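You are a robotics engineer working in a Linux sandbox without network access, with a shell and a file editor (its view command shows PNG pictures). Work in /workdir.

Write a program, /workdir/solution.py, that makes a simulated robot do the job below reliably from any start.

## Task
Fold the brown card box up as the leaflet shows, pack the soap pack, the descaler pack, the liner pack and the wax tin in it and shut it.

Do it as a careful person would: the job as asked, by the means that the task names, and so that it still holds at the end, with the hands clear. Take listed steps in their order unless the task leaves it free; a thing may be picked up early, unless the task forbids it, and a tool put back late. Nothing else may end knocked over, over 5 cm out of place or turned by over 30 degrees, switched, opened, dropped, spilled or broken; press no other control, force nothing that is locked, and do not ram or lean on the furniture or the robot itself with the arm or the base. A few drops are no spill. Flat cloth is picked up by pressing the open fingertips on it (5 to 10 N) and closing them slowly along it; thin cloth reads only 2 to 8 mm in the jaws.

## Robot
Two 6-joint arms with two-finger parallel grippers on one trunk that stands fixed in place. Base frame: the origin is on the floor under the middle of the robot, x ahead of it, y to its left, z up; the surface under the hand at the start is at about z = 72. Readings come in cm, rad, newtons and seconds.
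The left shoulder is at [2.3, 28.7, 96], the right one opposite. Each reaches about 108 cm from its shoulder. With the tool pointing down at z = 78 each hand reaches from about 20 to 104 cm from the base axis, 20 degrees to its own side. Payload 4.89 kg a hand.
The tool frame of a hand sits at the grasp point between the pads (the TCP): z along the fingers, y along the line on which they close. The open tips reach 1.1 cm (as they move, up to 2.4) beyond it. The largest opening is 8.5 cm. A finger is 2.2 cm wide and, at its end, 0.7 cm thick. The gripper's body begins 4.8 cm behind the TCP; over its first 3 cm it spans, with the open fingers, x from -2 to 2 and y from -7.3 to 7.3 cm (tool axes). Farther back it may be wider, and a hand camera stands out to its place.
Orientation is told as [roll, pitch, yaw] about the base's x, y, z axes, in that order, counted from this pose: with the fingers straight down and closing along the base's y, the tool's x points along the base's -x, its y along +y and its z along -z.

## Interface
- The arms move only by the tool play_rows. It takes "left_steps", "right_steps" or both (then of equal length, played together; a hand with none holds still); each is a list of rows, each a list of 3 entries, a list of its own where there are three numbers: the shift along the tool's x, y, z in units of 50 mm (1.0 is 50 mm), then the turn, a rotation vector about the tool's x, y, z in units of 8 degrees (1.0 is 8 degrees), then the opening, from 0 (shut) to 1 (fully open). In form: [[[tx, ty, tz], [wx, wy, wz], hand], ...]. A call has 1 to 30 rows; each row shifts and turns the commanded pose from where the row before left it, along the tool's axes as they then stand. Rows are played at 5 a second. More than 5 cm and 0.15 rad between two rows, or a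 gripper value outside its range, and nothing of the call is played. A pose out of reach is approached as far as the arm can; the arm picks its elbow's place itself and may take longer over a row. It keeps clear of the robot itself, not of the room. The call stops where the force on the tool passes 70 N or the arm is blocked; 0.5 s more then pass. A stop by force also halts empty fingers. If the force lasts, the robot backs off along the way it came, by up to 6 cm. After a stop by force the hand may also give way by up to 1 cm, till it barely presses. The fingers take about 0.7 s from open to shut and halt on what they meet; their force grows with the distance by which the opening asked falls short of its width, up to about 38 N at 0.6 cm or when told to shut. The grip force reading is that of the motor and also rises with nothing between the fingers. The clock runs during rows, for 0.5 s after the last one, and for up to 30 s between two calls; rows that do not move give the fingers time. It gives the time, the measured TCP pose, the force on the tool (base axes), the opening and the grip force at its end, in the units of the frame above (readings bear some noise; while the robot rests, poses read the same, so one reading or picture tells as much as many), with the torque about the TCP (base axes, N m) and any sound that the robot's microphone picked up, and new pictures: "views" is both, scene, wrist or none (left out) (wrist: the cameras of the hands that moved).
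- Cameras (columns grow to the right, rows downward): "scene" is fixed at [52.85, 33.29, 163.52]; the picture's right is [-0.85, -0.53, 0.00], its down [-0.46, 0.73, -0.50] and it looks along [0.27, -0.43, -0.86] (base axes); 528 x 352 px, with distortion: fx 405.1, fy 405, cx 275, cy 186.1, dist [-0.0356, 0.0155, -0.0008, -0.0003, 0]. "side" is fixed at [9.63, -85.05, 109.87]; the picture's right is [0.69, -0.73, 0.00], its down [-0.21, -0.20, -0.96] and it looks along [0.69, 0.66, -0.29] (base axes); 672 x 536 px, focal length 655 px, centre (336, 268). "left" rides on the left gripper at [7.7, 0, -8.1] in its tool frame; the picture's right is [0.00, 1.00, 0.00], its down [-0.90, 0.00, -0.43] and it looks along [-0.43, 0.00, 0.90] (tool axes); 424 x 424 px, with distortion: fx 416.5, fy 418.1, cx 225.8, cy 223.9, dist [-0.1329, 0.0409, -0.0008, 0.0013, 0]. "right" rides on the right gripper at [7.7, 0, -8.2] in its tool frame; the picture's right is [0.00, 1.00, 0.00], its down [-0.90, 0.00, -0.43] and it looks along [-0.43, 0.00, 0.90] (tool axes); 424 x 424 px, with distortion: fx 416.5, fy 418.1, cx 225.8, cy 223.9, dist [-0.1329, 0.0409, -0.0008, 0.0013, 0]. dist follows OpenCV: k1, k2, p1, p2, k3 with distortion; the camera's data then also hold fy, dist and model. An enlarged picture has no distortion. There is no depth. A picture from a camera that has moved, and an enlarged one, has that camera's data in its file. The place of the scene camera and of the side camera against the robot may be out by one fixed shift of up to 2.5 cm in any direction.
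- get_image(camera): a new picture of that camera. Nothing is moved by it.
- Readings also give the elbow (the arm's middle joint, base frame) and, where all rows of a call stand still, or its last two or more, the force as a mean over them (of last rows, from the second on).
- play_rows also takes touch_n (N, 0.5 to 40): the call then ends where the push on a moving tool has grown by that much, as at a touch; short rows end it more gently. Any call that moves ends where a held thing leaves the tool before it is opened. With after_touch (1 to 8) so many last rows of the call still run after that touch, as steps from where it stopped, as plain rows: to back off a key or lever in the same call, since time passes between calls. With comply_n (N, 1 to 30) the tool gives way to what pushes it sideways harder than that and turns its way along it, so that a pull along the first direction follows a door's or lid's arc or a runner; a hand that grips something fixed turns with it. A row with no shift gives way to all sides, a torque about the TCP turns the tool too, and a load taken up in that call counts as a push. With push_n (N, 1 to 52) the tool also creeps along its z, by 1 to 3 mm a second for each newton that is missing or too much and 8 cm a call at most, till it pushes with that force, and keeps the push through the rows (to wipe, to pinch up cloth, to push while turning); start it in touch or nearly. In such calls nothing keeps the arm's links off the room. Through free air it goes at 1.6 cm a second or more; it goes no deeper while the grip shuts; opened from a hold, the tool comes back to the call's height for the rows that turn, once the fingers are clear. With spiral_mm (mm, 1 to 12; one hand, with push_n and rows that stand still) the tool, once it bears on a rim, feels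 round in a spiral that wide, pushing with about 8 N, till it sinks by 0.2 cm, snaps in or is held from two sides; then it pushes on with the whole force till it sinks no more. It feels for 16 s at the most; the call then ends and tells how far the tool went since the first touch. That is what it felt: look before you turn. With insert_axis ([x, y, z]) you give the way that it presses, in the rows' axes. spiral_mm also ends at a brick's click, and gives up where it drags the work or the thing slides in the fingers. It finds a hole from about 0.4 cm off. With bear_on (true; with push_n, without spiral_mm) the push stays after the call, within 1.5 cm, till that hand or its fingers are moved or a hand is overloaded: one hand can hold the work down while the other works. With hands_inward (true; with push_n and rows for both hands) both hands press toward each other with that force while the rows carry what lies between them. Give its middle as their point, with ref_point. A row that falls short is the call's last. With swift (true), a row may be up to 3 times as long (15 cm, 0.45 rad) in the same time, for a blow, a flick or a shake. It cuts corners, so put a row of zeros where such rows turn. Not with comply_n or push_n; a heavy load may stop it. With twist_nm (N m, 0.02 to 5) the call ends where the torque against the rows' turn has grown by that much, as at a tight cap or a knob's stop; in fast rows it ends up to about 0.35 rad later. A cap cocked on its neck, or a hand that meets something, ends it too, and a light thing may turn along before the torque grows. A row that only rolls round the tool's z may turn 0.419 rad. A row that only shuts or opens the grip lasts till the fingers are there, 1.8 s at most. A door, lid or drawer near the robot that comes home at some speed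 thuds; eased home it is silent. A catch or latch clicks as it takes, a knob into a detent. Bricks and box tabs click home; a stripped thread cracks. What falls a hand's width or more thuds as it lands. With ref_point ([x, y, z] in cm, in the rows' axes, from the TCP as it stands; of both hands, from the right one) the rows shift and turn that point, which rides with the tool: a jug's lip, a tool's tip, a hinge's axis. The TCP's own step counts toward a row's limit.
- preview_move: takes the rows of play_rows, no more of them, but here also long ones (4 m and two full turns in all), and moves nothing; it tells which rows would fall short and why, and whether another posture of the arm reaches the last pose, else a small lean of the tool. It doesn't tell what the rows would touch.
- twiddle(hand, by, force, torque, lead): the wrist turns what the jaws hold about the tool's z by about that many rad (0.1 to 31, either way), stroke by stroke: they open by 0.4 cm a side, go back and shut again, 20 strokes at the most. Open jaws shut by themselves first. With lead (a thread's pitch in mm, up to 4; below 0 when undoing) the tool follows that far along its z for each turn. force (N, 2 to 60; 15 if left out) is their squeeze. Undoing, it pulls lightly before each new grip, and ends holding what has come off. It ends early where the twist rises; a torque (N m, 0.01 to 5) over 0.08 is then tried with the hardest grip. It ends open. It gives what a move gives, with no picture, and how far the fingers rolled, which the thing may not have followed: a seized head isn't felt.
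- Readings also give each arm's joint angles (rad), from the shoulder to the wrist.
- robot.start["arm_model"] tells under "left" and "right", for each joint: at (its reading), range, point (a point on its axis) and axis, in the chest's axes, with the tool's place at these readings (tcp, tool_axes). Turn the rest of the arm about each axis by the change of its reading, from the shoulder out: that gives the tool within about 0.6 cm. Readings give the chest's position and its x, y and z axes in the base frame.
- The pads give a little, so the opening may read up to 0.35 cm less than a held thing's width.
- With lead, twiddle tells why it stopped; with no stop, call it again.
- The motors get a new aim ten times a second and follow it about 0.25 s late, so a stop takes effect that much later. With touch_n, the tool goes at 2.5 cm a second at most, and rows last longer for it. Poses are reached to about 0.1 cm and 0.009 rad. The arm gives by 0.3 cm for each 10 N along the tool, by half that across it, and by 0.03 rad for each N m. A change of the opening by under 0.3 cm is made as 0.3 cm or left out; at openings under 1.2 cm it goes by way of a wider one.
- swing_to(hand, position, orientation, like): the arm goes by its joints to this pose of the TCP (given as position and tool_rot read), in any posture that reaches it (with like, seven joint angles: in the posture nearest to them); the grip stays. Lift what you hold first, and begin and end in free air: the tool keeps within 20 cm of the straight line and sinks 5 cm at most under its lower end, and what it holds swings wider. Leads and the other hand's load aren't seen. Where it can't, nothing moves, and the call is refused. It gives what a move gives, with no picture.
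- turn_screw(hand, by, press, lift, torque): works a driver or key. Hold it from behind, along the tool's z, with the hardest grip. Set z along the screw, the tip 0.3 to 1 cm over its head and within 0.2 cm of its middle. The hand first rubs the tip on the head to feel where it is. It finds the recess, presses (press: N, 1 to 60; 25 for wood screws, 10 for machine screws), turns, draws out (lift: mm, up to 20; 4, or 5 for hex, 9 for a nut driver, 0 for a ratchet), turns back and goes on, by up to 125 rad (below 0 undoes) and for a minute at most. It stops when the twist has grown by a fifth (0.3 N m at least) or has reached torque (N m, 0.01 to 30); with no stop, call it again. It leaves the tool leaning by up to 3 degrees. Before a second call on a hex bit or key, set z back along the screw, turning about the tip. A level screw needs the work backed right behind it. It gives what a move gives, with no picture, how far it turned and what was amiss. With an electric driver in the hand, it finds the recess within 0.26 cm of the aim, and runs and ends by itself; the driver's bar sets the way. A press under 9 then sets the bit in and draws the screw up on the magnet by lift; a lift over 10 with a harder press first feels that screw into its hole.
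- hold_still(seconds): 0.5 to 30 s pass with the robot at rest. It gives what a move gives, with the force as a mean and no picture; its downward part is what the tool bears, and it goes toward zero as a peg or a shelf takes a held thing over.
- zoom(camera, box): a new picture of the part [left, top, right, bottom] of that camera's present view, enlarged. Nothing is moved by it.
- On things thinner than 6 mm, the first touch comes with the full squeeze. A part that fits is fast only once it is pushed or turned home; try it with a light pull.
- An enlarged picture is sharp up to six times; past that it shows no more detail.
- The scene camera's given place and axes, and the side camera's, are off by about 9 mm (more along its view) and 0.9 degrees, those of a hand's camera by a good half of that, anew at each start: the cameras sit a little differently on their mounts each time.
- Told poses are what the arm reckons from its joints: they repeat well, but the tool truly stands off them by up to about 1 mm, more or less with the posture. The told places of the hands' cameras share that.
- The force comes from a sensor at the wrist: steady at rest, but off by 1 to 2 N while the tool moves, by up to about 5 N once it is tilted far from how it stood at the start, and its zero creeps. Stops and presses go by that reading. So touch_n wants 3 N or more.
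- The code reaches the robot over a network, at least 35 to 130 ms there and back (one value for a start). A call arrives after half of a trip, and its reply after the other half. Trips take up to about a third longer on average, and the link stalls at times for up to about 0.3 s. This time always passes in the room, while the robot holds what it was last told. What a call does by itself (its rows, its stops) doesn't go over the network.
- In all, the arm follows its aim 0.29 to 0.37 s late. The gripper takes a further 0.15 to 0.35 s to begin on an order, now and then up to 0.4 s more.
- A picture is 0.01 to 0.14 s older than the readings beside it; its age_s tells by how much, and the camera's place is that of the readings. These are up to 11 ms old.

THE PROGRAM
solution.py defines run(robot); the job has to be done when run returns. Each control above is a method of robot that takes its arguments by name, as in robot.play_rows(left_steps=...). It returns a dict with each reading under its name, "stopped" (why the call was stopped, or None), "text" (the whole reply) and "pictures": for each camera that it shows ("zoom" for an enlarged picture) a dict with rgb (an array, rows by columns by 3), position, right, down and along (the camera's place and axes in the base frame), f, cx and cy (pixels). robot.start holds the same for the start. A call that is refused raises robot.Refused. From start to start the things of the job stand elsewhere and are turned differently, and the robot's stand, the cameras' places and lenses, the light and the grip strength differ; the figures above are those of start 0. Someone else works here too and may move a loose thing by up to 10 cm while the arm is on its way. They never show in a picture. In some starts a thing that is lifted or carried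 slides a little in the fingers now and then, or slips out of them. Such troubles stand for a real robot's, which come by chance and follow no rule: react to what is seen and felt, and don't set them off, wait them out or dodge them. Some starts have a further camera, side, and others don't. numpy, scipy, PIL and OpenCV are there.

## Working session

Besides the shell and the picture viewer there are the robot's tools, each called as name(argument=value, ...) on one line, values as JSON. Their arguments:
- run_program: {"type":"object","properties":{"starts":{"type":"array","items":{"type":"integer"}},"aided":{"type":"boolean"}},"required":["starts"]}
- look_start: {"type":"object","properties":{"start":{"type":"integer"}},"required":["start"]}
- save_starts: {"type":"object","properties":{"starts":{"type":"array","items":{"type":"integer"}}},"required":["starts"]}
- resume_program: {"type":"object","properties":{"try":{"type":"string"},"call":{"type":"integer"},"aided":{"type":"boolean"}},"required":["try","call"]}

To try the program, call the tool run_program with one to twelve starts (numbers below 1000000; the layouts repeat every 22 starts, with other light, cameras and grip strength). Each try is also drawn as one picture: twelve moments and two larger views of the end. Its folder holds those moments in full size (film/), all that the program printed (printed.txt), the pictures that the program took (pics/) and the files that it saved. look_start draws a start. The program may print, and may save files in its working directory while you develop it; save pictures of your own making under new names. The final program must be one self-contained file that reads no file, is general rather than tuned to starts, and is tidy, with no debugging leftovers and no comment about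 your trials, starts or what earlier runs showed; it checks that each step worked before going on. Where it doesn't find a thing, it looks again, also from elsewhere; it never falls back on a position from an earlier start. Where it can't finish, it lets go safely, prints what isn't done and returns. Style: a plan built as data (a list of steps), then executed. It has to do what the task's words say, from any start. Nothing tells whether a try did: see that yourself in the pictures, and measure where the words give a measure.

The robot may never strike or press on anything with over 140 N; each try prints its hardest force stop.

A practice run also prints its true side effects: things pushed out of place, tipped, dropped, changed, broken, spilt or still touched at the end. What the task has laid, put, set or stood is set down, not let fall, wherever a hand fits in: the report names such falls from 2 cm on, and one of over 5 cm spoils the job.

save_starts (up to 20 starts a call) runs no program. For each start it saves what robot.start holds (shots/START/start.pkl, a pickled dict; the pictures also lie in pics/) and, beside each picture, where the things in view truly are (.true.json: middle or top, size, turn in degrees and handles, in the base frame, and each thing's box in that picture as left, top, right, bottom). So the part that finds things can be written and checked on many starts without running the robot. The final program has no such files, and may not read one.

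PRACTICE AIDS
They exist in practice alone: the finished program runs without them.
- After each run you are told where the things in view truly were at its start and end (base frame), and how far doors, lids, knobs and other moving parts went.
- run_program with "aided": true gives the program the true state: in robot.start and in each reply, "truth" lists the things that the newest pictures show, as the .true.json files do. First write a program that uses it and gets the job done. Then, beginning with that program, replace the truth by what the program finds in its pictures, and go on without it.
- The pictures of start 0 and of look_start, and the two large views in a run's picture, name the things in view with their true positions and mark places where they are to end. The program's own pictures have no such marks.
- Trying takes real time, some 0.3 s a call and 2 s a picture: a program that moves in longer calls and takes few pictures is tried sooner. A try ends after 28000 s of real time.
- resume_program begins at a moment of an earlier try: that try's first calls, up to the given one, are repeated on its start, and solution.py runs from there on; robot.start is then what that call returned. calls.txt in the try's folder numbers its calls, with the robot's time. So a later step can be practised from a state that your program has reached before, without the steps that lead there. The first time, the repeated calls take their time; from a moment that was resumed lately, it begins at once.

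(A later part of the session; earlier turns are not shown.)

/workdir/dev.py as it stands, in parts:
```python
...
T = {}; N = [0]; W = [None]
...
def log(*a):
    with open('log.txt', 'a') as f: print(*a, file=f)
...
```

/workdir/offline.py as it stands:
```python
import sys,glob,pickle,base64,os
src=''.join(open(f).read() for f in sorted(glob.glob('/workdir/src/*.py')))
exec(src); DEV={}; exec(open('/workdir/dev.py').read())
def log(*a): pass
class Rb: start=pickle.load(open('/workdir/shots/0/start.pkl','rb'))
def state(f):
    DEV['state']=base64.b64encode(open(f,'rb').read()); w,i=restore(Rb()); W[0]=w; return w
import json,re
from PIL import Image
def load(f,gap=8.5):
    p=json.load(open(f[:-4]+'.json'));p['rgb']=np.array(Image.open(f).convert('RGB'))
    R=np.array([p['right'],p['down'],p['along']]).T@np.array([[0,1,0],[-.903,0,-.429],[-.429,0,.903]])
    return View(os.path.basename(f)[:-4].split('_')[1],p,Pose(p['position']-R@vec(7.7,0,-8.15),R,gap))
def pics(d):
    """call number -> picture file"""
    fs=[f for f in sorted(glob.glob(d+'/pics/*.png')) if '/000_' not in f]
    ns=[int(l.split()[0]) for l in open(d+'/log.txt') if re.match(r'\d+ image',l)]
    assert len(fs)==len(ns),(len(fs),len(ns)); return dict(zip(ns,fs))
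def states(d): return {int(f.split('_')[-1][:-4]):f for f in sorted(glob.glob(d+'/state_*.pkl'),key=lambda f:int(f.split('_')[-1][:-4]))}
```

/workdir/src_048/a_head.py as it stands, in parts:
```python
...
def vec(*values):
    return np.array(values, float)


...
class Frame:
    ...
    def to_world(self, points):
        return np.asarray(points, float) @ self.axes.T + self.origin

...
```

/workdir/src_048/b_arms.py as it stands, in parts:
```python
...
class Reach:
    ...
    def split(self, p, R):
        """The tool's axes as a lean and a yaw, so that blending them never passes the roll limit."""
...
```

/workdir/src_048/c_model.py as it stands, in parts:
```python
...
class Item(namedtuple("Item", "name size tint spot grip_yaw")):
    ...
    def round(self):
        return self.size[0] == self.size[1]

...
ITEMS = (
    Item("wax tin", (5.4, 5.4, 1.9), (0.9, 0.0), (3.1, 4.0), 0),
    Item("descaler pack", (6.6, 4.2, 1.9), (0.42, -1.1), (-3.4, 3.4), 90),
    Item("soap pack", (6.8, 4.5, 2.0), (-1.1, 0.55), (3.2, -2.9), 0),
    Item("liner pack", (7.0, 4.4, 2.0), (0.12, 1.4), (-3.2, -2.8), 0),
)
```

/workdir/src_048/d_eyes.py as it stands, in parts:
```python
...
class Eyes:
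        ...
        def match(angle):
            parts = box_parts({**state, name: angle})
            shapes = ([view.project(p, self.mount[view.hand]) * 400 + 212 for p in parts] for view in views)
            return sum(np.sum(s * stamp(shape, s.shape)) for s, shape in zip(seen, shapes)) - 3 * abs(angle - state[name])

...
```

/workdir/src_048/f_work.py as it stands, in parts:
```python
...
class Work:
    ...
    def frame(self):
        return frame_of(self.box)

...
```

```bash
cd /workdir; cat src/e_layout.py; cat t_box.py | head -40
```

```text
# ---------------------------------------------------------------- where to work

WORK_YAW = 180.0   # the front wall toward the left hand and the lid toward the right one
MIDDLE = (0, 7, 0)
WING = 20.2        # where along the lid its wings are folded
WIDE = 2.2         # how much wider than a thing the fingers come down round it
LOW = 1.2          # the height at which things are carried over bare table
BLANK = np.array([(u, v, 0) for u in np.linspace(-13.5, 13.5, 10) for v in np.linspace(-19, 33, 18)
                  if abs(u) < 8.5 or -14.5 < v < 29])
FINGER_ROOM = np.concatenate([BLANK * (1.06, 1.02, 1), [(u, v, 0) for u in (-16.5, 16.5) for v in (-5, -2, 1, 19, 22)],
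                              [(u, v, 0) for u in (-3, 0, 3) for v in (-24, -21.5, 36, 39)]])
WATCH = {"left": ((0, -12, 37), tool_axes(FRONT)), "right": ((0, 27, 37), tool_axes(BACK))}
EXTREMES = {   # the fingertips' places and the axes that ask the most of each arm's reach, or of room for its wrist
    "left": [((-12.6, -8, 2), tool_axes(FRONT)), ((-4, WING, 6), tool_axes(LEFT, FRONT, 34)), WATCH["left"],
             ((8.2, -7.6, 5), tool_axes(FRONT, (1, -0.6), 30)), ((0, -13, 3), tool_axes(RIGHT, FRONT, 35)),
             ((0, -6, 6), tool_axes(RIGHT, FRONT, 54))],
    "right": [((-14.5, -3, 6), tool_axes(BACK)), ((-4, -7.3, 6), tool_axes(BACK, LEFT, 20)),
              ((14.5, WING, 0), tool_axes(BACK)), ((0, 35, 1.4), tool_axes(FRONT, BACK, 48))]}

Lift = namedtuple("Lift", "side pusher camera holder axes")
Slide = namedtuple("Slide", "hand camera path")
Grip = namedtuple("Grip", "hand axes width offset", defaults=((0, 0, 0),))


def other(hand):
    return HANDS[1 - HANDS.index(hand)]


def cloud(parts):
    """Points all over those parts that stand up from the table."""
    points = [part[0] - UP * 100 for part in parts[:1]]
    for part in parts:
        if part[:, 2].max() > TABLE + 1:
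            for a, b in itertools.combinations(part[1::2], 2):
                points += list(np.linspace(a, b, 2 + int(np.linalg.norm(b - a) / 0.8)))
    return np.array(points)


def in_the_way(places, points, room=2.0):
    return [item for item, place in places.items() if item.distance(place, points).min() < room]


def handle_pose(frame, side, camera, gap=0.0, height=1.5):
    return frame.tip((side * SIDE, 0, height), tool_axes(camera))._replace(gap=gap)


def grip_pose(place, grip, slack, lift=0.0):
    """The pose that holds an item at this place, with the fingers `slack` wider than the item."""
    point = grip.offset + UP * (lift + 0.7 + 0.8 * abs(grip.axes[2, 0]))
    return frame_of(place).tip(point, grip.axes, grip.width)._replace(gap=min(grip.width + slack, OPEN))


class Layout:
    """Chooses places, ways and holds that the arms reach and that keep clear of the room's things."""

    def __init__(self, reach, room):
        self.reach, self.room = reach, room

    def intrusion(self, hand, pose, wanted):
        """How far the arm comes nearer than `wanted` to the room's things; infinite if it does low down."""
        middles, radii = self.reach[hand].balls(pose)
        into = np.maximum(radii + wanted - self.room.clearance(middles - UP * radii[:, None]), 0)
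        return np.inf if (into[middles[:, 2] - radii < TABLE + 3] > wanted / 2).any() else into.sum()

    def spare_reach(self, frame):
        """The least reach to spare in all the work on a box that lies here."""
        return min(self.reach[hand].margin(frame.tip(*extreme) for extreme in EXTREMES[hand]) for hand in HANDS)

    def work_place(self, now, places):
        """A clear place near the robot where both hands reach all of the box."""
        options = []
        for x, y in itertools.product(self.room.edge + np.arange(15.7, 46, 1.5), range(-40, 10, 2)):
            frame = Frame(x, y, WORK_YAW)
            free = self.room.clearance(frame.to_world(BLANK))
            if free.min() > 1.5 and (spare := self.spare_reach(frame)) > 2:
                cost = 3 * np.sum(np.maximum(5 - free, 0) ** 2) + 30 * max(4.5 - spare, 0) + 10 * x
                cost += 10 * sum(self.intrusion(hand, frame.tip(*pose), 3) for hand in HANDS for pose in EXTREMES[hand])
                cost += 12 * len(in_the_way(places, frame.to_world(FINGER_ROOM)))
                options.append((cost + np.linalg.norm(frame.origin - now.origin), frame))
        require(options, "there is no free place where both hands reach the box")
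        return min(options, key=lambda option: option[0])[1]

    def lift(self, frame, side):
        """How both hands can raise this side where the box lies, or None."""
        spot, options = frame.to_world((side * 15, 0, 0)), []
        if spot[0] < self.room.edge + 0.5 or self.room.clearance([spot])[0] < 2:
            return None
        for pusher, camera in itertools.product(HANDS, (FRONT, BACK)):
            holder = other(pusher)
            pushes = [frame.tip((side * u, 0, z), tool_axes(camera)) for u, z in ((15, 0), (15, 10), (7.5, 4))]
            spare = self.reach[pusher].margin(pushes)
            if spare < 1:
                continue
            pushing = [self.reach[pusher].balls(pose) for pose in pushes]
            for bearing, tilt, roll in itertools.product(range(-90, 91, 30), (22, 30, 38), (-90, 90)):
                lean = yawed(bearing) @ (-side, 0, 0)
                axes = tool_axes(yawed(roll) @ lean, lean, tilt)
                holds = [frame.tip((-side * 4, 0, z), axes) for z in (0, 10)]
                apart = min(room_between(self.reach[holder].balls(holds[0]), balls) for balls in pushing)
                least = min(spare, self.reach[holder].margin(holds), 1 + apart)
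                leftward = (holds[0].p - 24 * holds[0].R[:, 2] - pushes[2].p)[1] * (1 if holder == "left" else -1)
                if least > 1.5 and leftward > -3:
                    merit = min(least, 4) + min(leftward, 15) / 5 - tilt / 20 + (pusher == "right")
                    options.append((merit, Lift(side, pusher, camera, holder, axes)))
        return max(options, key=lambda option: option[0], default=(0, None))[1]

    def paths(self, start, goal, places):
        """Ways that shift the box, turn it about its middle and shift it on; the best first."""
        a, b = (frame.to_world(MIDDLE)[:2] for frame in (start, goal))
        change, options = wrap(goal.yaw - start.yaw), []
        turns = [change, change - 360 * np.sign(change)] if abs(change) > 150 else [change]
        around = [(a + b) / 2 + offset for offset in itertools.product(range(-12, 13, 4), repeat=2)]
        for pivot, angle in itertools.product([a, b] + around, turns):
            knots, path = np.array([(*a, 0), (*pivot, 0), (*pivot, angle), (*b, angle)]), []
            for p, q in zip(knots, knots[1:]):
                count = 1 + int(max(np.linalg.norm((q - p)[:2]) / 2, abs(q - p)[2] / 4))
                for x, y, turned in np.linspace(p, q, count + 1)[1:]:
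                    path.append(Frame(*(vec(x, y, 0) - yawed(start.yaw + turned) @ MIDDLE)[:2], start.yaw + turned))
            swept = np.concatenate([frame.to_world(BLANK) for frame in path])
            lying = self.room.clearance(start.to_world(BLANK)).min()
            if pivot[0] > self.room.edge + 10 and self.room.clearance(swept).min() > min(2.0, lying - 0.5):
                length = np.linalg.norm(pivot - a) + np.linalg.norm(pivot - b)
                options.append((25 * len(in_the_way(places, swept)) + length, path))
        return [path for _, path in sorted(options, key=lambda option: option[0])]

    def slide(self, start, goal, places, sides):
        """A side out of `sides`, and how a hand can slide the box by it to the goal; or None."""
        for path in self.paths(start, goal, places):
            for side, hand, camera in itertools.product(sides, HANDS[::-1], (FRONT, BACK)):
                ends = [handle_pose(frame, side, camera, height=10) for frame in (start, goal)]
                if self.reach[hand].margin(ends + [handle_pose(frame, side, camera) for frame in path]) > 1.5:
                    return side, Slide(hand, camera, path)
        return None

    def drag(self, start, places):
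        """A nearby place with a free way to it, where a side can be raised."""
        options = []
        for length, bearing in itertools.product((6, 10, 14, 18), range(90, 271, 15)):
            path = [Frame(*start.origin[:2] + k * vec(cos(bearing), sin(bearing)), start.yaw)
                    for k in range(2, length + 1, 2)]
            swept = np.concatenate([frame.to_world(BLANK) for frame in path])
            if self.room.clearance(swept).min() > 1 and path[-1].to_world(MIDDLE)[0] > self.room.edge + 10:
                cost = 20 * len(in_the_way(places, swept)) + length + abs(bearing - 180) / 30
                options.append((cost, path[-2], path[-1]))
        for _, almost, goal in sorted(options, key=lambda option: option[0]):
            if any(self.lift(almost, side) and self.lift(goal, side) for side in NAMED):
                return goal
        raise Trouble("the box cannot be brought within reach of both hands")

    def awkwardness(self, hand, pose, obstacles):
        """What speaks against this pose of a hand: infinite if it is out of reach or hits something."""
        spare = self.reach[hand].margin([pose, raised(pose, 9)])
        if spare < 1:
            return np.inf
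        middles, radii = self.reach[hand].balls(pose)
        free = np.min(cdist(middles, obstacles).min(axis=1) - radii)
        if free < 0 or (middles[:, 2] - radii)[radii > 2].min() < TABLE + 0.8:
            return np.inf
        return max(4 - spare, 0) + 4 * max(1 - free, 0) + 3 * self.intrusion(hand, pose, 1)

    def grips(self, item, place, obstacles):
        """The ways to take an item, each with its cost; the best first."""
        options = []
        for hand, bearing, tilt in itertools.product(HANDS, range(0, 360, 30 if item.round else 90), (0, 20, 32, 42)):
            way, lengthwise = (cos(bearing), sin(bearing)), not item.round and bearing % 180 == 90
            grip = Grip(hand, tool_axes(way, way, tilt), item.size[0 if lengthwise else 1])
            pose = grip_pose(place, grip, WIDE)
            roll = abs(self.reach[hand].posture(pose.p, pose.R)[2])
            cost = self.awkwardness(hand, pose, obstacles) + tilt / 6 + 4 * lengthwise + roll / 90 + (hand == "right")
            if cost < np.inf:
                options.append((cost, grip))
        return sorted(options, key=lambda option: option[0])

    def spare_spot(self, place, grip, keep_off, obstacles):
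        """A free place to set an item down with this grip, best where an upright hand can take it again."""
        spots, origin = table_grid(2.0).reshape(-1, 3), frame_of(place).origin
        spots = spots[(spots[:, 0] > self.room.edge + 6) & (self.room.clearance(spots) > 6)]
        spots = spots[cdist(spots[:, :2], keep_off[:, :2]).min(axis=1) > 6.2]
        options = []
        for spot in spots:
            upright = max(reach.margin([Pose(spot + UP * 12, DOWN)]) for reach in self.reach.values())
            crowded = max(12 - self.room.clearance(np.linspace(origin, spot, 8)[2:]).min(), 0)
            options.append((min(max(4 - upright, 0) * 4, 25) + np.linalg.norm(spot - origin) / 6 + 2 * crowded, spot))
        for _, spot in sorted(options, key=lambda option: option[0]):
            for offset in (0, 45, -45):
                bearing = heading(self.reach[grip.hand].shoulder - spot) + offset
                goal = place_at(spot, bearing - heading(grip.axes[:, 0]))
                if self.awkwardness(grip.hand, grip_pose(goal, grip, WIDE), obstacles) < 4:
                    return goal
        return None

    def headroom(self, item, place, grip, obstacles, wanted):
        """How high an item has to be carried at this place, for it and the hand to clear everything."""
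        pose = grip_pose(place, grip, 0)
        middles, radii = self.reach[grip.hand].balls(pose)
        over = cdist(middles[:, :2], obstacles[:, :2]) < radii[:, None] + 0.6
        lifts = (obstacles[:, 2] - (middles[:, 2] - radii)[:, None])[over]
        tops = obstacles[item.distance(place, obstacles) < 1.0, 2] - TABLE
        height = np.max(np.concatenate([lifts, tops]) + 0.7, initial=LOW)
        bottoms = middles + UP * (height - radii[:, None])
        grazing = (self.room.clearance(bottoms) < radii) & (bottoms[:, 2] < TABLE + 22)
        return 12.0 if grazing.any() or self.room.clearance([frame_of(place).origin])[0] < wanted else height

    def route(self, item, grip, start, goal, obstacles):
        """The places through which to carry an item: as low as what lies between allows, and but briefly high."""
        reach, (a, b) = self.reach[grip.hand], (frame_of(place).origin[:2] for place in (start, goal))
        first, last = (np.degrees(reach.split(*grip_pose(place, grip, 0)[:2])[3]) for place in (start, goal))
        wanted = min(5.5, *self.room.clearance([frame_of(place).origin for place in (start, goal)])) - 0.5
        best, least = None, np.inf
        for offset in sorted(itertools.product(range(-18, 19, 6), repeat=2), key=np.linalg.norm):
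            via = (a + b) / 2 + offset
            legs = [np.linspace(p, q, 2 + int(np.linalg.norm(q - p) / 1.5)) for p, q in ((a, via), (via, b))]
            spots = np.concatenate([legs[0], legs[1][1:]])
            yaws = start["yaw"] + np.linspace(0, last - first, len(spots))
            places = [place_at(spot, yaw) for spot, yaw in zip(spots, yaws)]
            if len(spots) > least or via[0] < min(self.room.edge + 6, a[0], b[0]):
                continue
            if best and reach.margin(grip_pose(place, grip, 0) for place in places) < 1:
                continue
            heights = ndimage.maximum_filter1d([self.headroom(item, p, grip, obstacles, wanted) for p in places], 3)
            cost = np.sum(1 + 1.5 * (heights > LOW + 0.5) + 6 * (heights > 4.5) + 6 * (heights > 7))
            if cost < least:
                knots = {0, len(legs[0]) - 1, len(spots) - 1}
                knots |= {k + side for k in np.flatnonzero(abs(np.diff(heights)) > 0.05) for side in (0, 1)}
                best, least = [{**places[k], "z": heights[k]} for k in sorted(knots)], cost
        return best


import sys
exec(open('/workdir/offline.py').read())
for d in sorted(glob.glob('/workdir/runs/045_*')):
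    sts=states(d);P=pics(d);ks=list(sts)
    for k in ks:
        D=pickle.load(open(sts[k],'rb'))
        if not D['packed'] or k not in P or k-1 not in P: continue
        w=state(sts[k]);it=w.packed[-1];views=[load(P[k-1]),load(P[k])]
        w.places={i:{**p,'z':CARD if i in w.packed else 0} for i,p in w.places.items()}
        t=T.get(it.name);spot=w.frame.to_world((*it.spot,0))
        out=[]
        for off in ((0,0),(.4,.3),(-.6,.5),(1.5,0),(0,4)):
            g=place_at(spot+(*off,0),w.frame.yaw+(0 if it.name.startswith('desc') else 90),CARD)
            s,q=w.eyes.fit_item(it,g,views,w.beside(it),FAR_OFF)
            w.places[it]=s
            out.append(f'{q:.2f} e={vec(s["x"]-t["centre"][0],s["y"]-t["centre"][1]).round(1)} {"in" if w.inside(it) else "OUT"}')
        print(d[-7:],k,it.name[:4],w.frame.to_local(t['centre']).round(1),' | '.join(out))
```

```bash
cd /workdir; cat > /tmp/show3.py <<'E'
exec(open('/workdir/offline.py').read())
L=[('048_start33',238),('048_start31',29),('048_start34',244),('048_start41',286),('048_start41',287)]
ims=[]
for d,n in L:
    P=pics('/workdir/runs/'+d); print(d,n,P[n]); ims.append(np.array(Image.open(P[n]).convert('RGB')))
ims.append(ims[0]*0)
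Image.fromarray(np.vstack([np.hstack(ims[:3]),np.hstack(ims[3:])])).save('/workdir/v/false048.png')
E
python3 /tmp/show3.py; grep -h -A1 "image" runs/048_*/log.txt | grep "fit box" | grep -v "'rs'" | awk '{print $3}' | sort | uniq -c | head -30
```

```text
048_start33 238 /workdir/runs/048_start33/pics/283_left.png
048_start31 29 /workdir/runs/048_start31/pics/037_right.png
048_start34 244 /workdir/runs/048_start34/pics/290_left.png
048_start41 286 /workdir/runs/048_start41/pics/335_left.png
048_start41 287 /workdir/runs/048_start41/pics/336_right.png
      1 0.23
      1 0.30
      1 0.32
      2 0.35
      2 0.37
      1 0.38
      1 0.39
      2 0.43
      1 0.47
      1 0.49
      1 0.58
      1 0.59
      1 0.61
      1 0.62
      3 0.63
      1 0.64
      3 0.65
      4 0.66
      2 0.67
      2 0.68
      5 0.69
      3 0.70
      4 0.71
      5 0.72
      8 0.73
     10 0.74
      9 0.75
      5 0.76
     11 0.77
     10 0.78
```

View /workdir/v/false048.png

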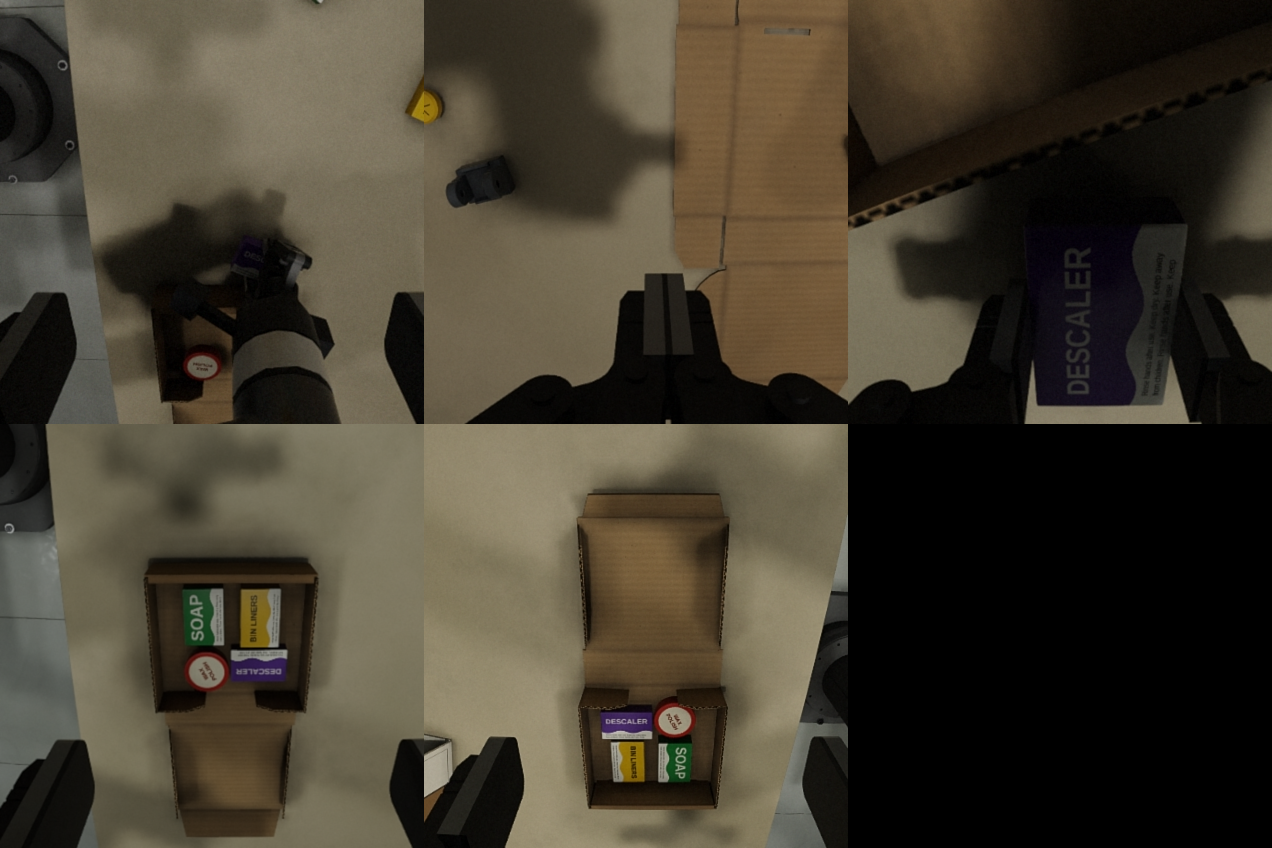

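```bash
cd /workdir; cat > t_share.py <<'E'
import glob,re,sys,collections,ast
D=collections.defaultdict(list)
for d in sorted(sum((glob.glob('/workdir/runs/'+p) for p in sys.argv[1:]),[])):
    try: L=open(d+'/log.txt').read().split('\n')
    except: continue
    for i,l in enumerate(L):
        m=re.match(r"   fit (.*?) (\d\.\d\d) (\{.*\})",l)
        if not m: continue
        name,q,ch=m.group(1),float(m.group(2)),ast.literal_eval(m.group(3))
        prev=L[i-1]; pp=L[i-2]; nxt=L[i+1]
        single='image' in prev and 'image' not in pp
        n=prev.split()[0] if 'image' in prev else ''
        if name=='box':
            if single and not nxt.startswith('   fit'): D['confirm'].append((q,d[-11:],n,ch))
            elif len(ch)>3: D['track'].append((q,d[-11:],n,{k:ch[k] for k in ('x','y','yaw')}))
        elif 'z' in ch: D['inhand'].append((q,d[-11:],n,name[:4],ch))
        elif single and re.search(r' [45]\.\d+ *\] F',pp): D['take'].append((q,d[-11:],n,name[:4],ch))
        elif 'seen' in prev: D['inbox'].append((q,d[-11:],n,name[:4],ch))
        elif single: D['locate'].append((q,d[-11:],n,name[:4],ch))
for k,v in D.items():
    v.sort(key=lambda t:t[0]); print(k,len(v),'median',v[len(v)//2][0])
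    for t in v[:9]: print('   ',*t)
    if k in('confirm','inhand','take'):
        for t in sorted(v,key=lambda t:-abs(complex(t[-1]['x'],t[-1]['y'])))[:6]: print('   big',*t)
E
python3 t_share.py '048_*' '046_*'
```

```text
take 111 median 0.91
    0.01 046_start16 252 desc {'x': -0.13, 'y': -0.23, 'yaw': 0.47}
    0.04 046_start12 31 soap {'x': -0.84, 'y': 0.22, 'yaw': -7.05}
    0.64 046_start16 313 line {'x': -0.35, 'y': 0.06, 'yaw': -2.61}
    0.65 048_start34 263 desc {'x': -0.1, 'y': 0.19, 'yaw': -0.04}
    0.75 048_start40 268 soap {'x': 0.04, 'y': 0.23, 'yaw': -0.43}
    0.78 046_start10 85 wax  {'x': -0.05, 'y': -0.21}
    0.78 046_start16 237 wax  {'x': 0.0, 'y': -0.2}
    0.78 048_start26 220 wax  {'x': -0.06, 'y': -0.15}
    0.8 048_start34 29 soap {'x': -0.13, 'y': -0.13, 'yaw': -0.03}
   big 0.04 046_start12 31 soap {'x': -0.84, 'y': 0.22, 'yaw': -7.05}
   big 0.89 048_start40 244 desc {'x': -0.22, 'y': 0.43, 'yaw': -0.43}
   big 0.91 048_start40 283 line {'x': -0.25, 'y': 0.29, 'yaw': -0.1}
   big 0.93 048_start32 20 soap {'x': -0.28, 'y': 0.24, 'yaw': 0.16}
   big 0.96 048_start37 230 desc {'x': -0.28, 'y': -0.24, 'yaw': 0.06}
   big 0.91 048_start42 238 desc {'x': 0.16, 'y': -0.33, 'yaw': 0.83}
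inhand 82 median 0.9
    0.32 048_start34 244 desc {'x': -0.62, 'y': -0.43, 'yaw': -11.58, 'z': 0.46}
    0.39 046_start16 218 wax  {'x': -0.57, 'y': -0.19, 'z': 0.22}
    0.54 048_start32 251 soap {'x': 0.02, 'y': 0.04, 'yaw': 0.04, 'z': -0.05}
    0.55 048_start42 284 line {'x': -0.08, 'y': 0.16, 'yaw': 0.65, 'z': -0.18}
    0.56 048_start34 294 soap {'x': -0.16, 'y': 0.16, 'yaw': -0.54, 'z': 0.38}
    0.59 046_start13 218 wax  {'x': -0.99, 'y': 0.5, 'z': 0.26}
    0.61 048_start32 296 line {'x': -0.45, 'y': 0.33, 'yaw': -1.4, 'z': 1.33}
    0.64 046_start13 263 soap {'x': -0.19, 'y': -0.01, 'yaw': -0.61, 'z': -0.05}
    0.64 046_start16 279 soap {'x': -0.07, 'y': 0.03, 'yaw': 0.78, 'z': 0.11}
   big 0.59 046_start13 218 wax  {'x': -0.99, 'y': 0.5, 'z': 0.26}
   big 0.32 048_start34 244 desc {'x': -0.62, 'y': -0.43, 'yaw': -11.58, 'z': 0.46}
   big 0.39 046_start16 218 wax  {'x': -0.57, 'y': -0.19, 'z': 0.22}
   big 0.61 048_start32 296 line {'x': -0.45, 'y': 0.33, 'yaw': -1.4, 'z': 1.33}
   big 0.85 048_start26 282 desc {'x': -0.31, 'y': -0.36, 'yaw': 0.52, 'z': 1.02}
   big 0.71 046_start18 24 soap {'x': -0.44, 'y': 0.07, 'yaw': 0.08, 'z': -1.1}
locate 45 median 1.0
    0.16 046_start16 322 line {'x': 0.06, 'y': -0.17, 'yaw': -0.66}
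    0.59 046_start20 29 line {'x': 0.0, 'y': 0.19, 'yaw': 0.07}
    0.8 048_start42 27 line {'x': -0.0, 'y': 0.85, 'yaw': 0.11}
    0.97 /046_start1 29 wax  {'x': 0.1, 'y': -0.06}
    0.97 048_start26 249 wax  {'x': 0.15, 'y': -0.14}
    0.98 /046_start1 369 line {'x': 0.38, 'y': -0.6, 'yaw': -0.46}
    0.98 046_start13 29 line {'x': -0.04, 'y': 0.37, 'yaw': 2.93}
    0.98 046_start18 40 line {'x': -0.02, 'y': 0.42, 'yaw': 4.38}
    0.98 046_start19 41 line {'x': 0.48, 'y': -0.57, 'yaw': -7.0}
confirm 346 median 0.87
    0.23 048_start33 238 {'x': 0.03, 'y': 0.09, 'yaw': -0.25}
    0.3 048_start32 234 {'x': -0.04, 'y': 0.09, 'yaw': -0.2}
    0.32 048_start34 227 {'x': 0.01, 'y': 0.12, 'yaw': -0.12}
    0.35 048_start37 250 {'x': 0.01, 'y': -0.02, 'yaw': 0.14}
    0.35 048_start42 282 {'x': -0.0, 'y': 0.06, 'yaw': 0.15}
    0.37 048_start41 264 {'x': 0.09, 'y': -0.01, 'yaw': 0.11}
    0.37 048_start42 252 {'x': -0.03, 'y': 0.03, 'yaw': 0.09}
    0.38 048_start43 259 {'x': 0.12, 'y': 0.05, 'yaw': 0.28}
    0.39 048_start36 270 {'x': 0.11, 'y': 0.07, 'yaw': -0.11}
   big 0.79 048_start31 29 {'x': -0.99, 'y': 0.18, 'yaw': -0.03}
   big 0.81 048_start31 49 {'x': -0.74, 'y': 0.14, 'yaw': 0.14}
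   big 0.49 048_start40 258 {'x': -0.29, 'y': -0.42, 'yaw': -2.45}
   big 0.88 046_start18 79 {'x': -0.36, 'y': -0.02, 'yaw': 0.64}
   big 0.94 048_start32 29 {'x': -0.06, 'y': 0.34, 'yaw': 0.14}
   big 0.85 048_start34 38 {'x': -0.23, 'y': 0.17, 'yaw': 0.06}
track 384 median 0.95
    0.69 048_start28  {'x': -0.02, 'y': -0.02, 'yaw': 0.07}
    0.72 048_start36  {'x': -0.04, 'y': 0.05, 'yaw': 0.04}
    0.75 048_start42  {'x': -0.03, 'y': 0.14, 'yaw': -0.02}
    0.78 048_start37  {'x': 0.03, 'y': 0.03, 'yaw': -0.15}
    0.79 048_start40  {'x': -0.04, 'y': -0.0, 'yaw': 0.03}
    0.8 048_start32  {'x': 0.03, 'y': -0.0, 'yaw': -0.08}
    0.81 048_start41  {'x': 0.01, 'y': 0.07, 'yaw': -0.09}
    0.82 048_start43  {'x': 0.04, 'y': 0.07, 'yaw': -0.16}
    0.83 046_start16  {'x': -0.02, 'y': 0.07, 'yaw': -0.02}
inbox 60 median 0.63
    0.38 048_start41  line {'x': 0.2, 'y': 0.67, 'yaw': 1.16}
    0.46 048_start36  line {'x': -0.19, 'y': 0.56, 'yaw': -0.12}
    0.49 048_start43  wax  {'x': -0.11, 'y': -0.21}
    0.5 048_start26  soap {'x': -0.01, 'y': 1.12, 'yaw': 1.42}
    0.51 046_start16  wax  {'x': 0.0, 'y': 0.16}
    0.51 048_start33  line {'x': 0.27, 'y': 0.01, 'yaw': 0.32}
    0.51 048_start42  wax  {'x': -0.1, 'y': 0.2}
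    0.51 048_start42  line {'x': 0.25, 'y': -0.1, 'yaw': 0.53}
    0.52 046_start16  line {'x': -0.35, 'y': -0.41, 'yaw': -0.53}
```

```bash
cd /workdir; ls runs/048_start33/ | head -40; ls runs/048_start33/pics | sed -n 5,14p; sed -n 215,222p runs/046_start13/log.txt | cut -c1-100; grep -n -B12 -A8 "^218 image" runs/046_start13/log.txt | cut -c1-190;  grep -n -B8 -A8 "^218 image" runs/046_start16/log.txt | cut -c1-190; grep -h "wax  err" runs/046_start13/log.txt runs/046_start16/log.txt | cut -c1-150
```

```text
calls.txt
film
film.png
log.txt
pics
printed.txt
solution.py
state_0.pkl
state_106.pkl
state_121.pkl
state_142.pkl
state_155.pkl
state_173.pkl
state_18.pkl
state_190.pkl
state_207.pkl
state_231.pkl
state_280.pkl
state_295.pkl
state_310.pkl
state_323.pkl
state_343.pkl
state_344.pkl
state_46.pkl
state_55.pkl
state_66.pkl
state_82.pkl
state_94.pkl
000_scene.json
000_scene.png
000_side.json
000_side.png
002_left.json
002_left.png
003_right.json
003_right.png
006_left.json
006_left.png
150 t=379 7rows |l [ 2.9  -7.76  1.16] F[-2  0 -2] g=0.95/2 |r [-4.1   5.33 12.1 ] F[0 0 0] g=0.0/19
151 t=383 12rows |l [ 3.15 -7.76 12.71] F[-2  0 -3] g=7.0/0 |r [-4.1   5.34 12.1 ] F[0 0 0] g=0.0/19
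152 t=388 21rows  
153 image {'camera': 'left'}
154 image {'camera': 'right'}
   fit box 0.94 {'x': 0.33, 'y': -0.4, 'yaw': -0.08}
   fit box 0.96 {'x': 0.06, 'y': 0.02, 'yaw': -0.13, 'fw': 3.27, 'wt': 0.41, 'iw': 0.0, 'rs': -1.76,
  [154] seen err=(0.07,-0.07,-0.5) fw=90/93 wt=80/84 iw=99/95 rs=89/87 rfe=90/90 ls=89/89 lfe=90/90
297-212 image {'camera': 'right'}
298-   fit box 0.91 {'x': 0.04, 'y': 0.13, 'yaw': -0.12}
299-   fit box 0.90 {'x': -0.05, 'y': 0.02, 'yaw': 0.11, 'fw': 0.19, 'wt': 0.37, 'iw': 0.0, 'flap': -1.6, 'rs': 0.3, 'rw': 0.47, 'rbe': 1.16, 'rfe': 0.41, 'ls': -0.53, 'lw': 2.78, 'lbe': 1.4
300-  [212] seen err=(-0.01,-0.08,0.1) flap=47/45
301-== pack the wax tin
302-213 t=556 23rows |l [-34.69 -18.73   5.56] F[-1  1 -1] g=7.65/0  
303-214 image {'camera': 'left'}
304-   fit wax tin 0.92 {'x': -0.02, 'y': -0.02}
305-215 t=559 8rows |l [-34.62 -18.9    1.67] F[0 0 0] g=7.65/0  
306-216 t=563 10rows |l [-34.91 -18.83   1.13] F[0 0 0] g=5.35/18  
307-  [216] take wax  err=[ 0.3 -0.   0. ] at [-34.6 -18.8   1. ] left tilt 32 w 5.4
308-217 t=568 22rows |l [-20.84   5.35   2.76] F[1 0 0] g=5.35/18  
309:218 image {'camera': 'left'}
310-   fit wax tin 0.59 {'x': -0.99, 'y': 0.5, 'z': 0.26}
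311-219 t=570 5rows |l [-21.82   5.93   2.78] F[0 0 0] g=5.35/17  
312-220 t=572 6rows |l [-21.84   5.94   1.15] F[0 0 2] g=5.35/17  ["stopped in row 6 (left hand): the force on the tool changed by as much as was asked; the commanded pose now lies on the ro
313-221 t=575 11rows |l [-21.8    5.89   8.27] F[0 0 0] g=6.08/0  
314-222 t=579 16rows  
315-223 image {'camera': 'left'}
316-   fit wax tin 1.00 {'x': 0.15, 'y': -0.19}
317-  [223] located wax  err=[ 0.1 -0.1  0. ] at [-21.6   5.8   0.9]
303-== pack the wax tin
304-213 t=545 22rows |r [-35.83 -10.38   5.52] F[0 1 0] g=7.6/0  
305-214 image {'camera': 'right'}
306-   fit wax tin 0.92 {'x': -0.14, 'y': 0.03}
307-215 t=547 9rows |r [-35.69 -10.43   1.56] F[0 0 1] g=7.6/0  
308-216 t=551 10rows |r [-35.88 -10.46   1.03] F[0 0 1] g=5.36/18  
309-  [216] take wax  err=[0.1 0.  0. ] at [-35.7 -10.4   0.9] right tilt 20 w 5.4
310-217 t=554 12rows |r [-14.05 -22.7    2.18] F[ 1  0 -1] g=5.36/18  
311:218 image {'camera': 'right'}
312-   fit wax tin 0.39 {'x': -0.57, 'y': -0.19, 'z': 0.22}
313-219 t=556 5rows |r [-14.08 -22.73   1.01] F[0 0 2] g=5.36/17  ["stopped in row 5 (right hand): the force on the tool changed by as much as was asked; the commanded pose now lies on the r
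314-220 t=559 11rows |r [-14.04 -22.69   8.16] F[ 0  0 -1] g=6.05/0  
315-221 t=564 20rows  
316-222 image {'camera': 'left'}
317-223 image {'camera': 'right'}
318-   fit box 0.92 {'x': 0.0, 'y': 0.01, 'yaw': 0.02}
319-   fit box 0.95 {'x': -0.02, 'y': -0.05, 'yaw': -0.01, 'fw': -1.03, 'wt': 0.04, 'iw': 0.0, 'bw': 3.7, 'lid': -4.91, 'flap': 1.75, 'rs': 0.08, 'rw': 1.59, 'rbe': 1.41, 'rfe': 0.0, 'ls': -
  home [ 66.4 -14. ] edge 50.7 wax  err=[ 0.3 -0.1  0. ] at [-33.9  -6.7   0.9] desc err=[ 0.1 -0.1  0.8] at [-22.2 -14.6   0.9] soap err=[ 0.1 -0.3  
  [216] take wax  err=[ 0.3 -0.   0. ] at [-34.6 -18.8   1. ] left tilt 32 w 5.4
  [223] located wax  err=[ 0.1 -0.1  0. ] at [-21.6   5.8   0.9]
  [227] take wax  err=[0.2 0.  0. ] at [-21.6   5.9   1. ] right tilt 0 w 5.4
  home [ 60.4 -20. ] edge 44.7 wax  err=[ 0.2 -0.   0. ] at [ -8.9 -25.7   0.9] desc err=[ 0.2 -0.   0.2] at [ 23.6 -28.7   0.9] soap err=[ 0.2 -0.1 -
  [216] take wax  err=[0.1 0.  0. ] at [-35.7 -10.4   0.9] right tilt 20 w 5.4
  [239] take wax  err=[ 0.3 -0.2  0. ] at [-13.9 -22.5   0.9] left tilt 0 w 5.4
```

```bash
cd /workdir; cat > t_inhand.py <<'E'
import sys
exec(open('/workdir/offline.py').read())
import ast
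rows=[]
for d in sorted(glob.glob('/workdir/runs/048_*'))+['/workdir/runs/046_start%d'%k for k in (1,13,16)]:
    sts=states(d);P=pics(d);ks=list(sts);L=open(d+'/log.txt').read().split('\n')
    for i,l in enumerate(L):
        m=re.match(r"   fit (.*?) (\d\.\d\d) (\{.*'z'.*\})",l)
        if not m: continue
        n=int(L[i-1].split()[0]); k=next(k for k in ks if k>n); w=state(sts[k]); it=next(t for t in ITEMS if t.name==m.group(1))
        if 'fit box' not in L[i-3]: continue
        t=T[it.name]; e=(vec(*t['centre'])-w.frame.to_world((*it.spot,0)))[:2]
        ch=ast.literal_eval(m.group(3))
        print(d[-7:],n,it.name[:4],m.group(2),'fit',vec(ch['x'],ch['y']),ch.get('yaw'),'z',ch['z'],'final err',e.round(2),'sum',(e+(ch['x'],ch['y'])).round(2))
E
python3 t_inhand.py | awk '{print}' | cut -c1-150
```

```text
start26 258 wax  0.95 fit [ 0.01 -0.09] None z -0.06 final err [0.1  0.08] sum [ 0.11 -0.01]
start26 282 desc 0.85 fit [-0.31 -0.36] 0.52 z 1.02 final err [0.28 0.22] sum [-0.03 -0.14]
start26 298 soap 0.72 fit [-0.15  0.06] -0.42 z 0.09 final err [0.05 0.12] sum [-0.1   0.18]
start26 313 line 0.80 fit [0.06 0.14] 0.79 z -0.12 final err [-0.02 -0.13] sum [0.04 0.01]
start28 215 wax  0.96 fit [ 0.   -0.12] None z -0.1 final err [0.01 0.18] sum [0.01 0.06]
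start28 230 desc 1.00 fit [ 0.12 -0.14] -0.1 z -0.59 final err [-0.1   0.13] sum [ 0.02 -0.01]
start28 245 soap 0.73 fit [-0.03  0.09] -0.19 z -0.04 final err [-0.06 -0.  ] sum [-0.09  0.09]
start28 260 line 0.96 fit [ 0.01 -0.12] -0.4 z -0.12 final err [0.17 0.06] sum [ 0.18 -0.06]
start31 241 wax  0.92 fit [-0.05 -0.08] None z -0.15 final err [-0.02  0.22] sum [-0.07  0.14]
start31 256 desc 0.90 fit [-0.11 -0.01] 0.53 z -0.09 final err [ 0.05 -0.12] sum [-0.06 -0.13]
start31 272 soap 0.82 fit [-0.16  0.06] -0.96 z -0.09 final err [ 0.05 -0.01] sum [-0.11  0.05]
start31 287 line 0.99 fit [-0.15 -0.16] -0.73 z -0.07 final err [0.13 0.08] sum [-0.02 -0.08]
start32 221 wax  0.82 fit [ 0.08 -0.08] None z -0.24 final err [0.13 0.3 ] sum [0.21 0.22]
start32 236 desc 0.90 fit [ 0.07 -0.04] 0.61 z -0.13 final err [-0.07  0.07] sum [0.   0.03]
start32 251 soap 0.54 fit [0.02 0.04] 0.04 z -0.05 final err [0.02 0.11] sum [0.04 0.15]
start32 296 line 0.61 fit [-0.45  0.33] -1.4 z 1.33 final err [ 0.35 -0.43] sum [-0.1 -0.1]
start33 225 wax  0.79 fit [-0.05 -0.12] None z -0.16 final err [0.14 0.21] sum [0.09 0.09]
start33 273 desc 0.93 fit [-0.08 -0.2 ] 0.08 z -0.08 final err [-0.05  0.2 ] sum [-0.13 -0.  ]
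start33 289 soap 0.96 fit [-0.  -0.2] 0.04 z -0.08 final err [0.18 0.11] sum [ 0.18 -0.09]
start33 304 line 0.89 fit [-0.14 -0.11] -0.13 z -0.22 final err [0.17 0.08] sum [ 0.03 -0.03]
start34 229 wax  0.99 fit [0.1  0.09] None z -0.24 final err [ 0.08 -0.27] sum [ 0.18 -0.18]
start34 244 desc 0.32 fit [-0.62 -0.43] -11.58 z 0.46 final err [-0.18 -0.  ] sum [-0.8  -0.43]
start34 279 desc 0.95 fit [0.11 0.01] -0.44 z -0.15 final err [-0.18 -0.  ] sum [-0.07  0.01]
start34 294 soap 0.56 fit [-0.16  0.16] -0.54 z 0.38 final err [ 0.07 -0.16] sum [-0.09  0.  ]
start34 309 line 0.65 fit [ 0.05 -0.  ] -0.72 z 0.01 final err [-0.14  0.02] sum [-0.09  0.02]
start36 241 wax  1.00 fit [ 0.09 -0.09] None z -0.23 final err [-0.09  0.13] sum [0.   0.04]
start36 256 desc 0.96 fit [0.07 0.06] -0.31 z -0.08 final err [-0.02 -0.12] sum [ 0.05 -0.06]
start36 272 soap 0.90 fit [-0.08  0.07] 0.44 z 0.05 final err [-0.01 -0.22] sum [-0.09 -0.15]
start36 287 line 0.68 fit [0.09 0.02] 0.9 z -0.14 final err [-0.13  0.05] sum [-0.04  0.07]
start37 222 wax  0.82 fit [-0.06 -0.12] None z -0.16 final err [0.13 0.14] sum [0.07 0.02]
start37 237 desc 0.78 fit [-0.08 -0.12] 0.47 z -0.12 final err [0.05 0.16] sum [-0.03  0.04]
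start37 252 soap 1.00 fit [0.1  0.09] -0.14 z -0.15 final err [ 0.06 -0.05] sum [0.16 0.04]
start37 267 line 0.89 fit [-0.01 -0.07] 1.69 z -0.0 final err [0.12 0.08] sum [0.11 0.01]
start40 236 wax  1.00 fit [0.06 0.14] None z -0.28 final err [-0.16 -0.11] sum [-0.1   0.03]
start40 260 desc 0.95 fit [0.04 0.09] 0.56 z -0.12 final err [-0.09  0.06] sum [-0.05  0.15]
start40 275 soap 0.99 fit [ 0.03 -0.05] 0.07 z 0.01 final err [ 0.02 -0.31] sum [ 0.05 -0.36]
start40 290 line 1.00 fit [0.06 0.25] -0.61 z -0.09 final err [-0.28 -0.32] sum [-0.22 -0.07]
start41 235 wax  0.86 fit [-0.15  0.07] None z -0.06 final err [ 0.29 -0.27] sum [ 0.14 -0.2 ]
start41 250 desc 1.00 fit [ 0.06 -0.02] -0.19 z -0.13 final err [-0.08  0.01] sum [-0.02 -0.01]
start41 266 soap 0.99 fit [-0.18  0.05] 0.16 z -0.08 final err [ 0.1  -0.16] sum [-0.08 -0.11]
start41 281 line 0.85 fit [-0.09  0.1 ] 0.62 z -0.17 final err [ 0.13 -0.17] sum [ 0.04 -0.07]
start42 230 wax  1.00 fit [-0.02 -0.13] None z -0.2 final err [0.05 0.33] sum [0.03 0.2 ]
start42 254 desc 0.69 fit [0.02 0.05] 0.25 z -0.28 final err [ 0.08 -0.11] sum [ 0.1  -0.06]
start42 269 soap 0.83 fit [-0.09  0.06] 0.36 z -0.01 final err [0.07 0.1 ] sum [-0.02  0.16]
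start42 284 line 0.55 fit [-0.08  0.16] 0.65 z -0.18 final err [ 0.14 -0.09] sum [0.06 0.07]
start43 231 wax  0.86 fit [-0.01  0.08] None z -0.1 final err [ 0.07 -0.09] sum [ 0.06 -0.01]
start43 246 desc 0.89 fit [-0.07  0.06] 0.19 z -0.07 final err [-0.11 -0.18] sum [-0.18 -0.12]
start43 261 soap 0.98 fit [-0.02  0.18] 0.34 z -0.11 final err [ 0.12 -0.1 ] sum [0.1  0.08]
start43 276 line 0.96 fit [-0.11  0.08] 0.47 z -0.15 final err [ 0.01 -0.18] sum [-0.1 -0.1]
_start1 320 wax  0.73 fit [-0.06 -0.12] None z -0.24 final err [-0.01  0.05] sum [-0.07 -0.07]
_start1 335 desc 0.89 fit [0.04 0.01] -0.59 z -0.14 final err [-0.05 -0.07] sum [-0.01 -0.06]
_start1 351 soap 0.79 fit [ 0.08 -0.07] 0.12 z -0.24 final err [-0.07 -0.07] sum [ 0.01 -0.14]
_start1 378 line 0.95 fit [ 0.04 -0.04] -0.2 z -0.2 final err [-0.06  0.02] sum [-0.02 -0.02]
start13 232 wax  0.71 fit [-0.09 -0.14] None z -0.1 final err [-0.02  0.05] sum [-0.11 -0.09]
start13 247 desc 0.96 fit [ 0.02 -0.18] -0.15 z -0.16 final err [-0.22  0.08] sum [-0.2 -0.1]
start13 263 soap 0.64 fit [-0.19 -0.01] -0.61 z -0.05 final err [0.22 0.03] sum [0.03 0.02]
start13 278 line 0.98 fit [ 0.11 -0.13] 1.6 z -0.11 final err [-0.18  0.03] sum [-0.07 -0.1 ]
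start16 244 wax  1.00 fit [-0.08 -0.01] None z -0.11 final err [0.05 0.33] sum [-0.03  0.32]
start16 263 desc 0.91 fit [ 0.18 -0.13] 0.75 z 0.03 final err [-0.12  0.17] sum [0.06 0.04]
start16 279 soap 0.64 fit [-0.07  0.03] 0.78 z 0.11 final err [-0.01  0.14] sum [-0.08  0.17]
start16 294 line 0.88 fit [-0.12 -0.1 ] -0.53 z 0.09 final err [-0.2  -0.14] sum [-0.32 -0.24]
start16 331 line 0.83 fit [-0.09 -0.11] -0.6 z -0.07 final err [-0.2  -0.14] sum [-0.29 -0.25]
```

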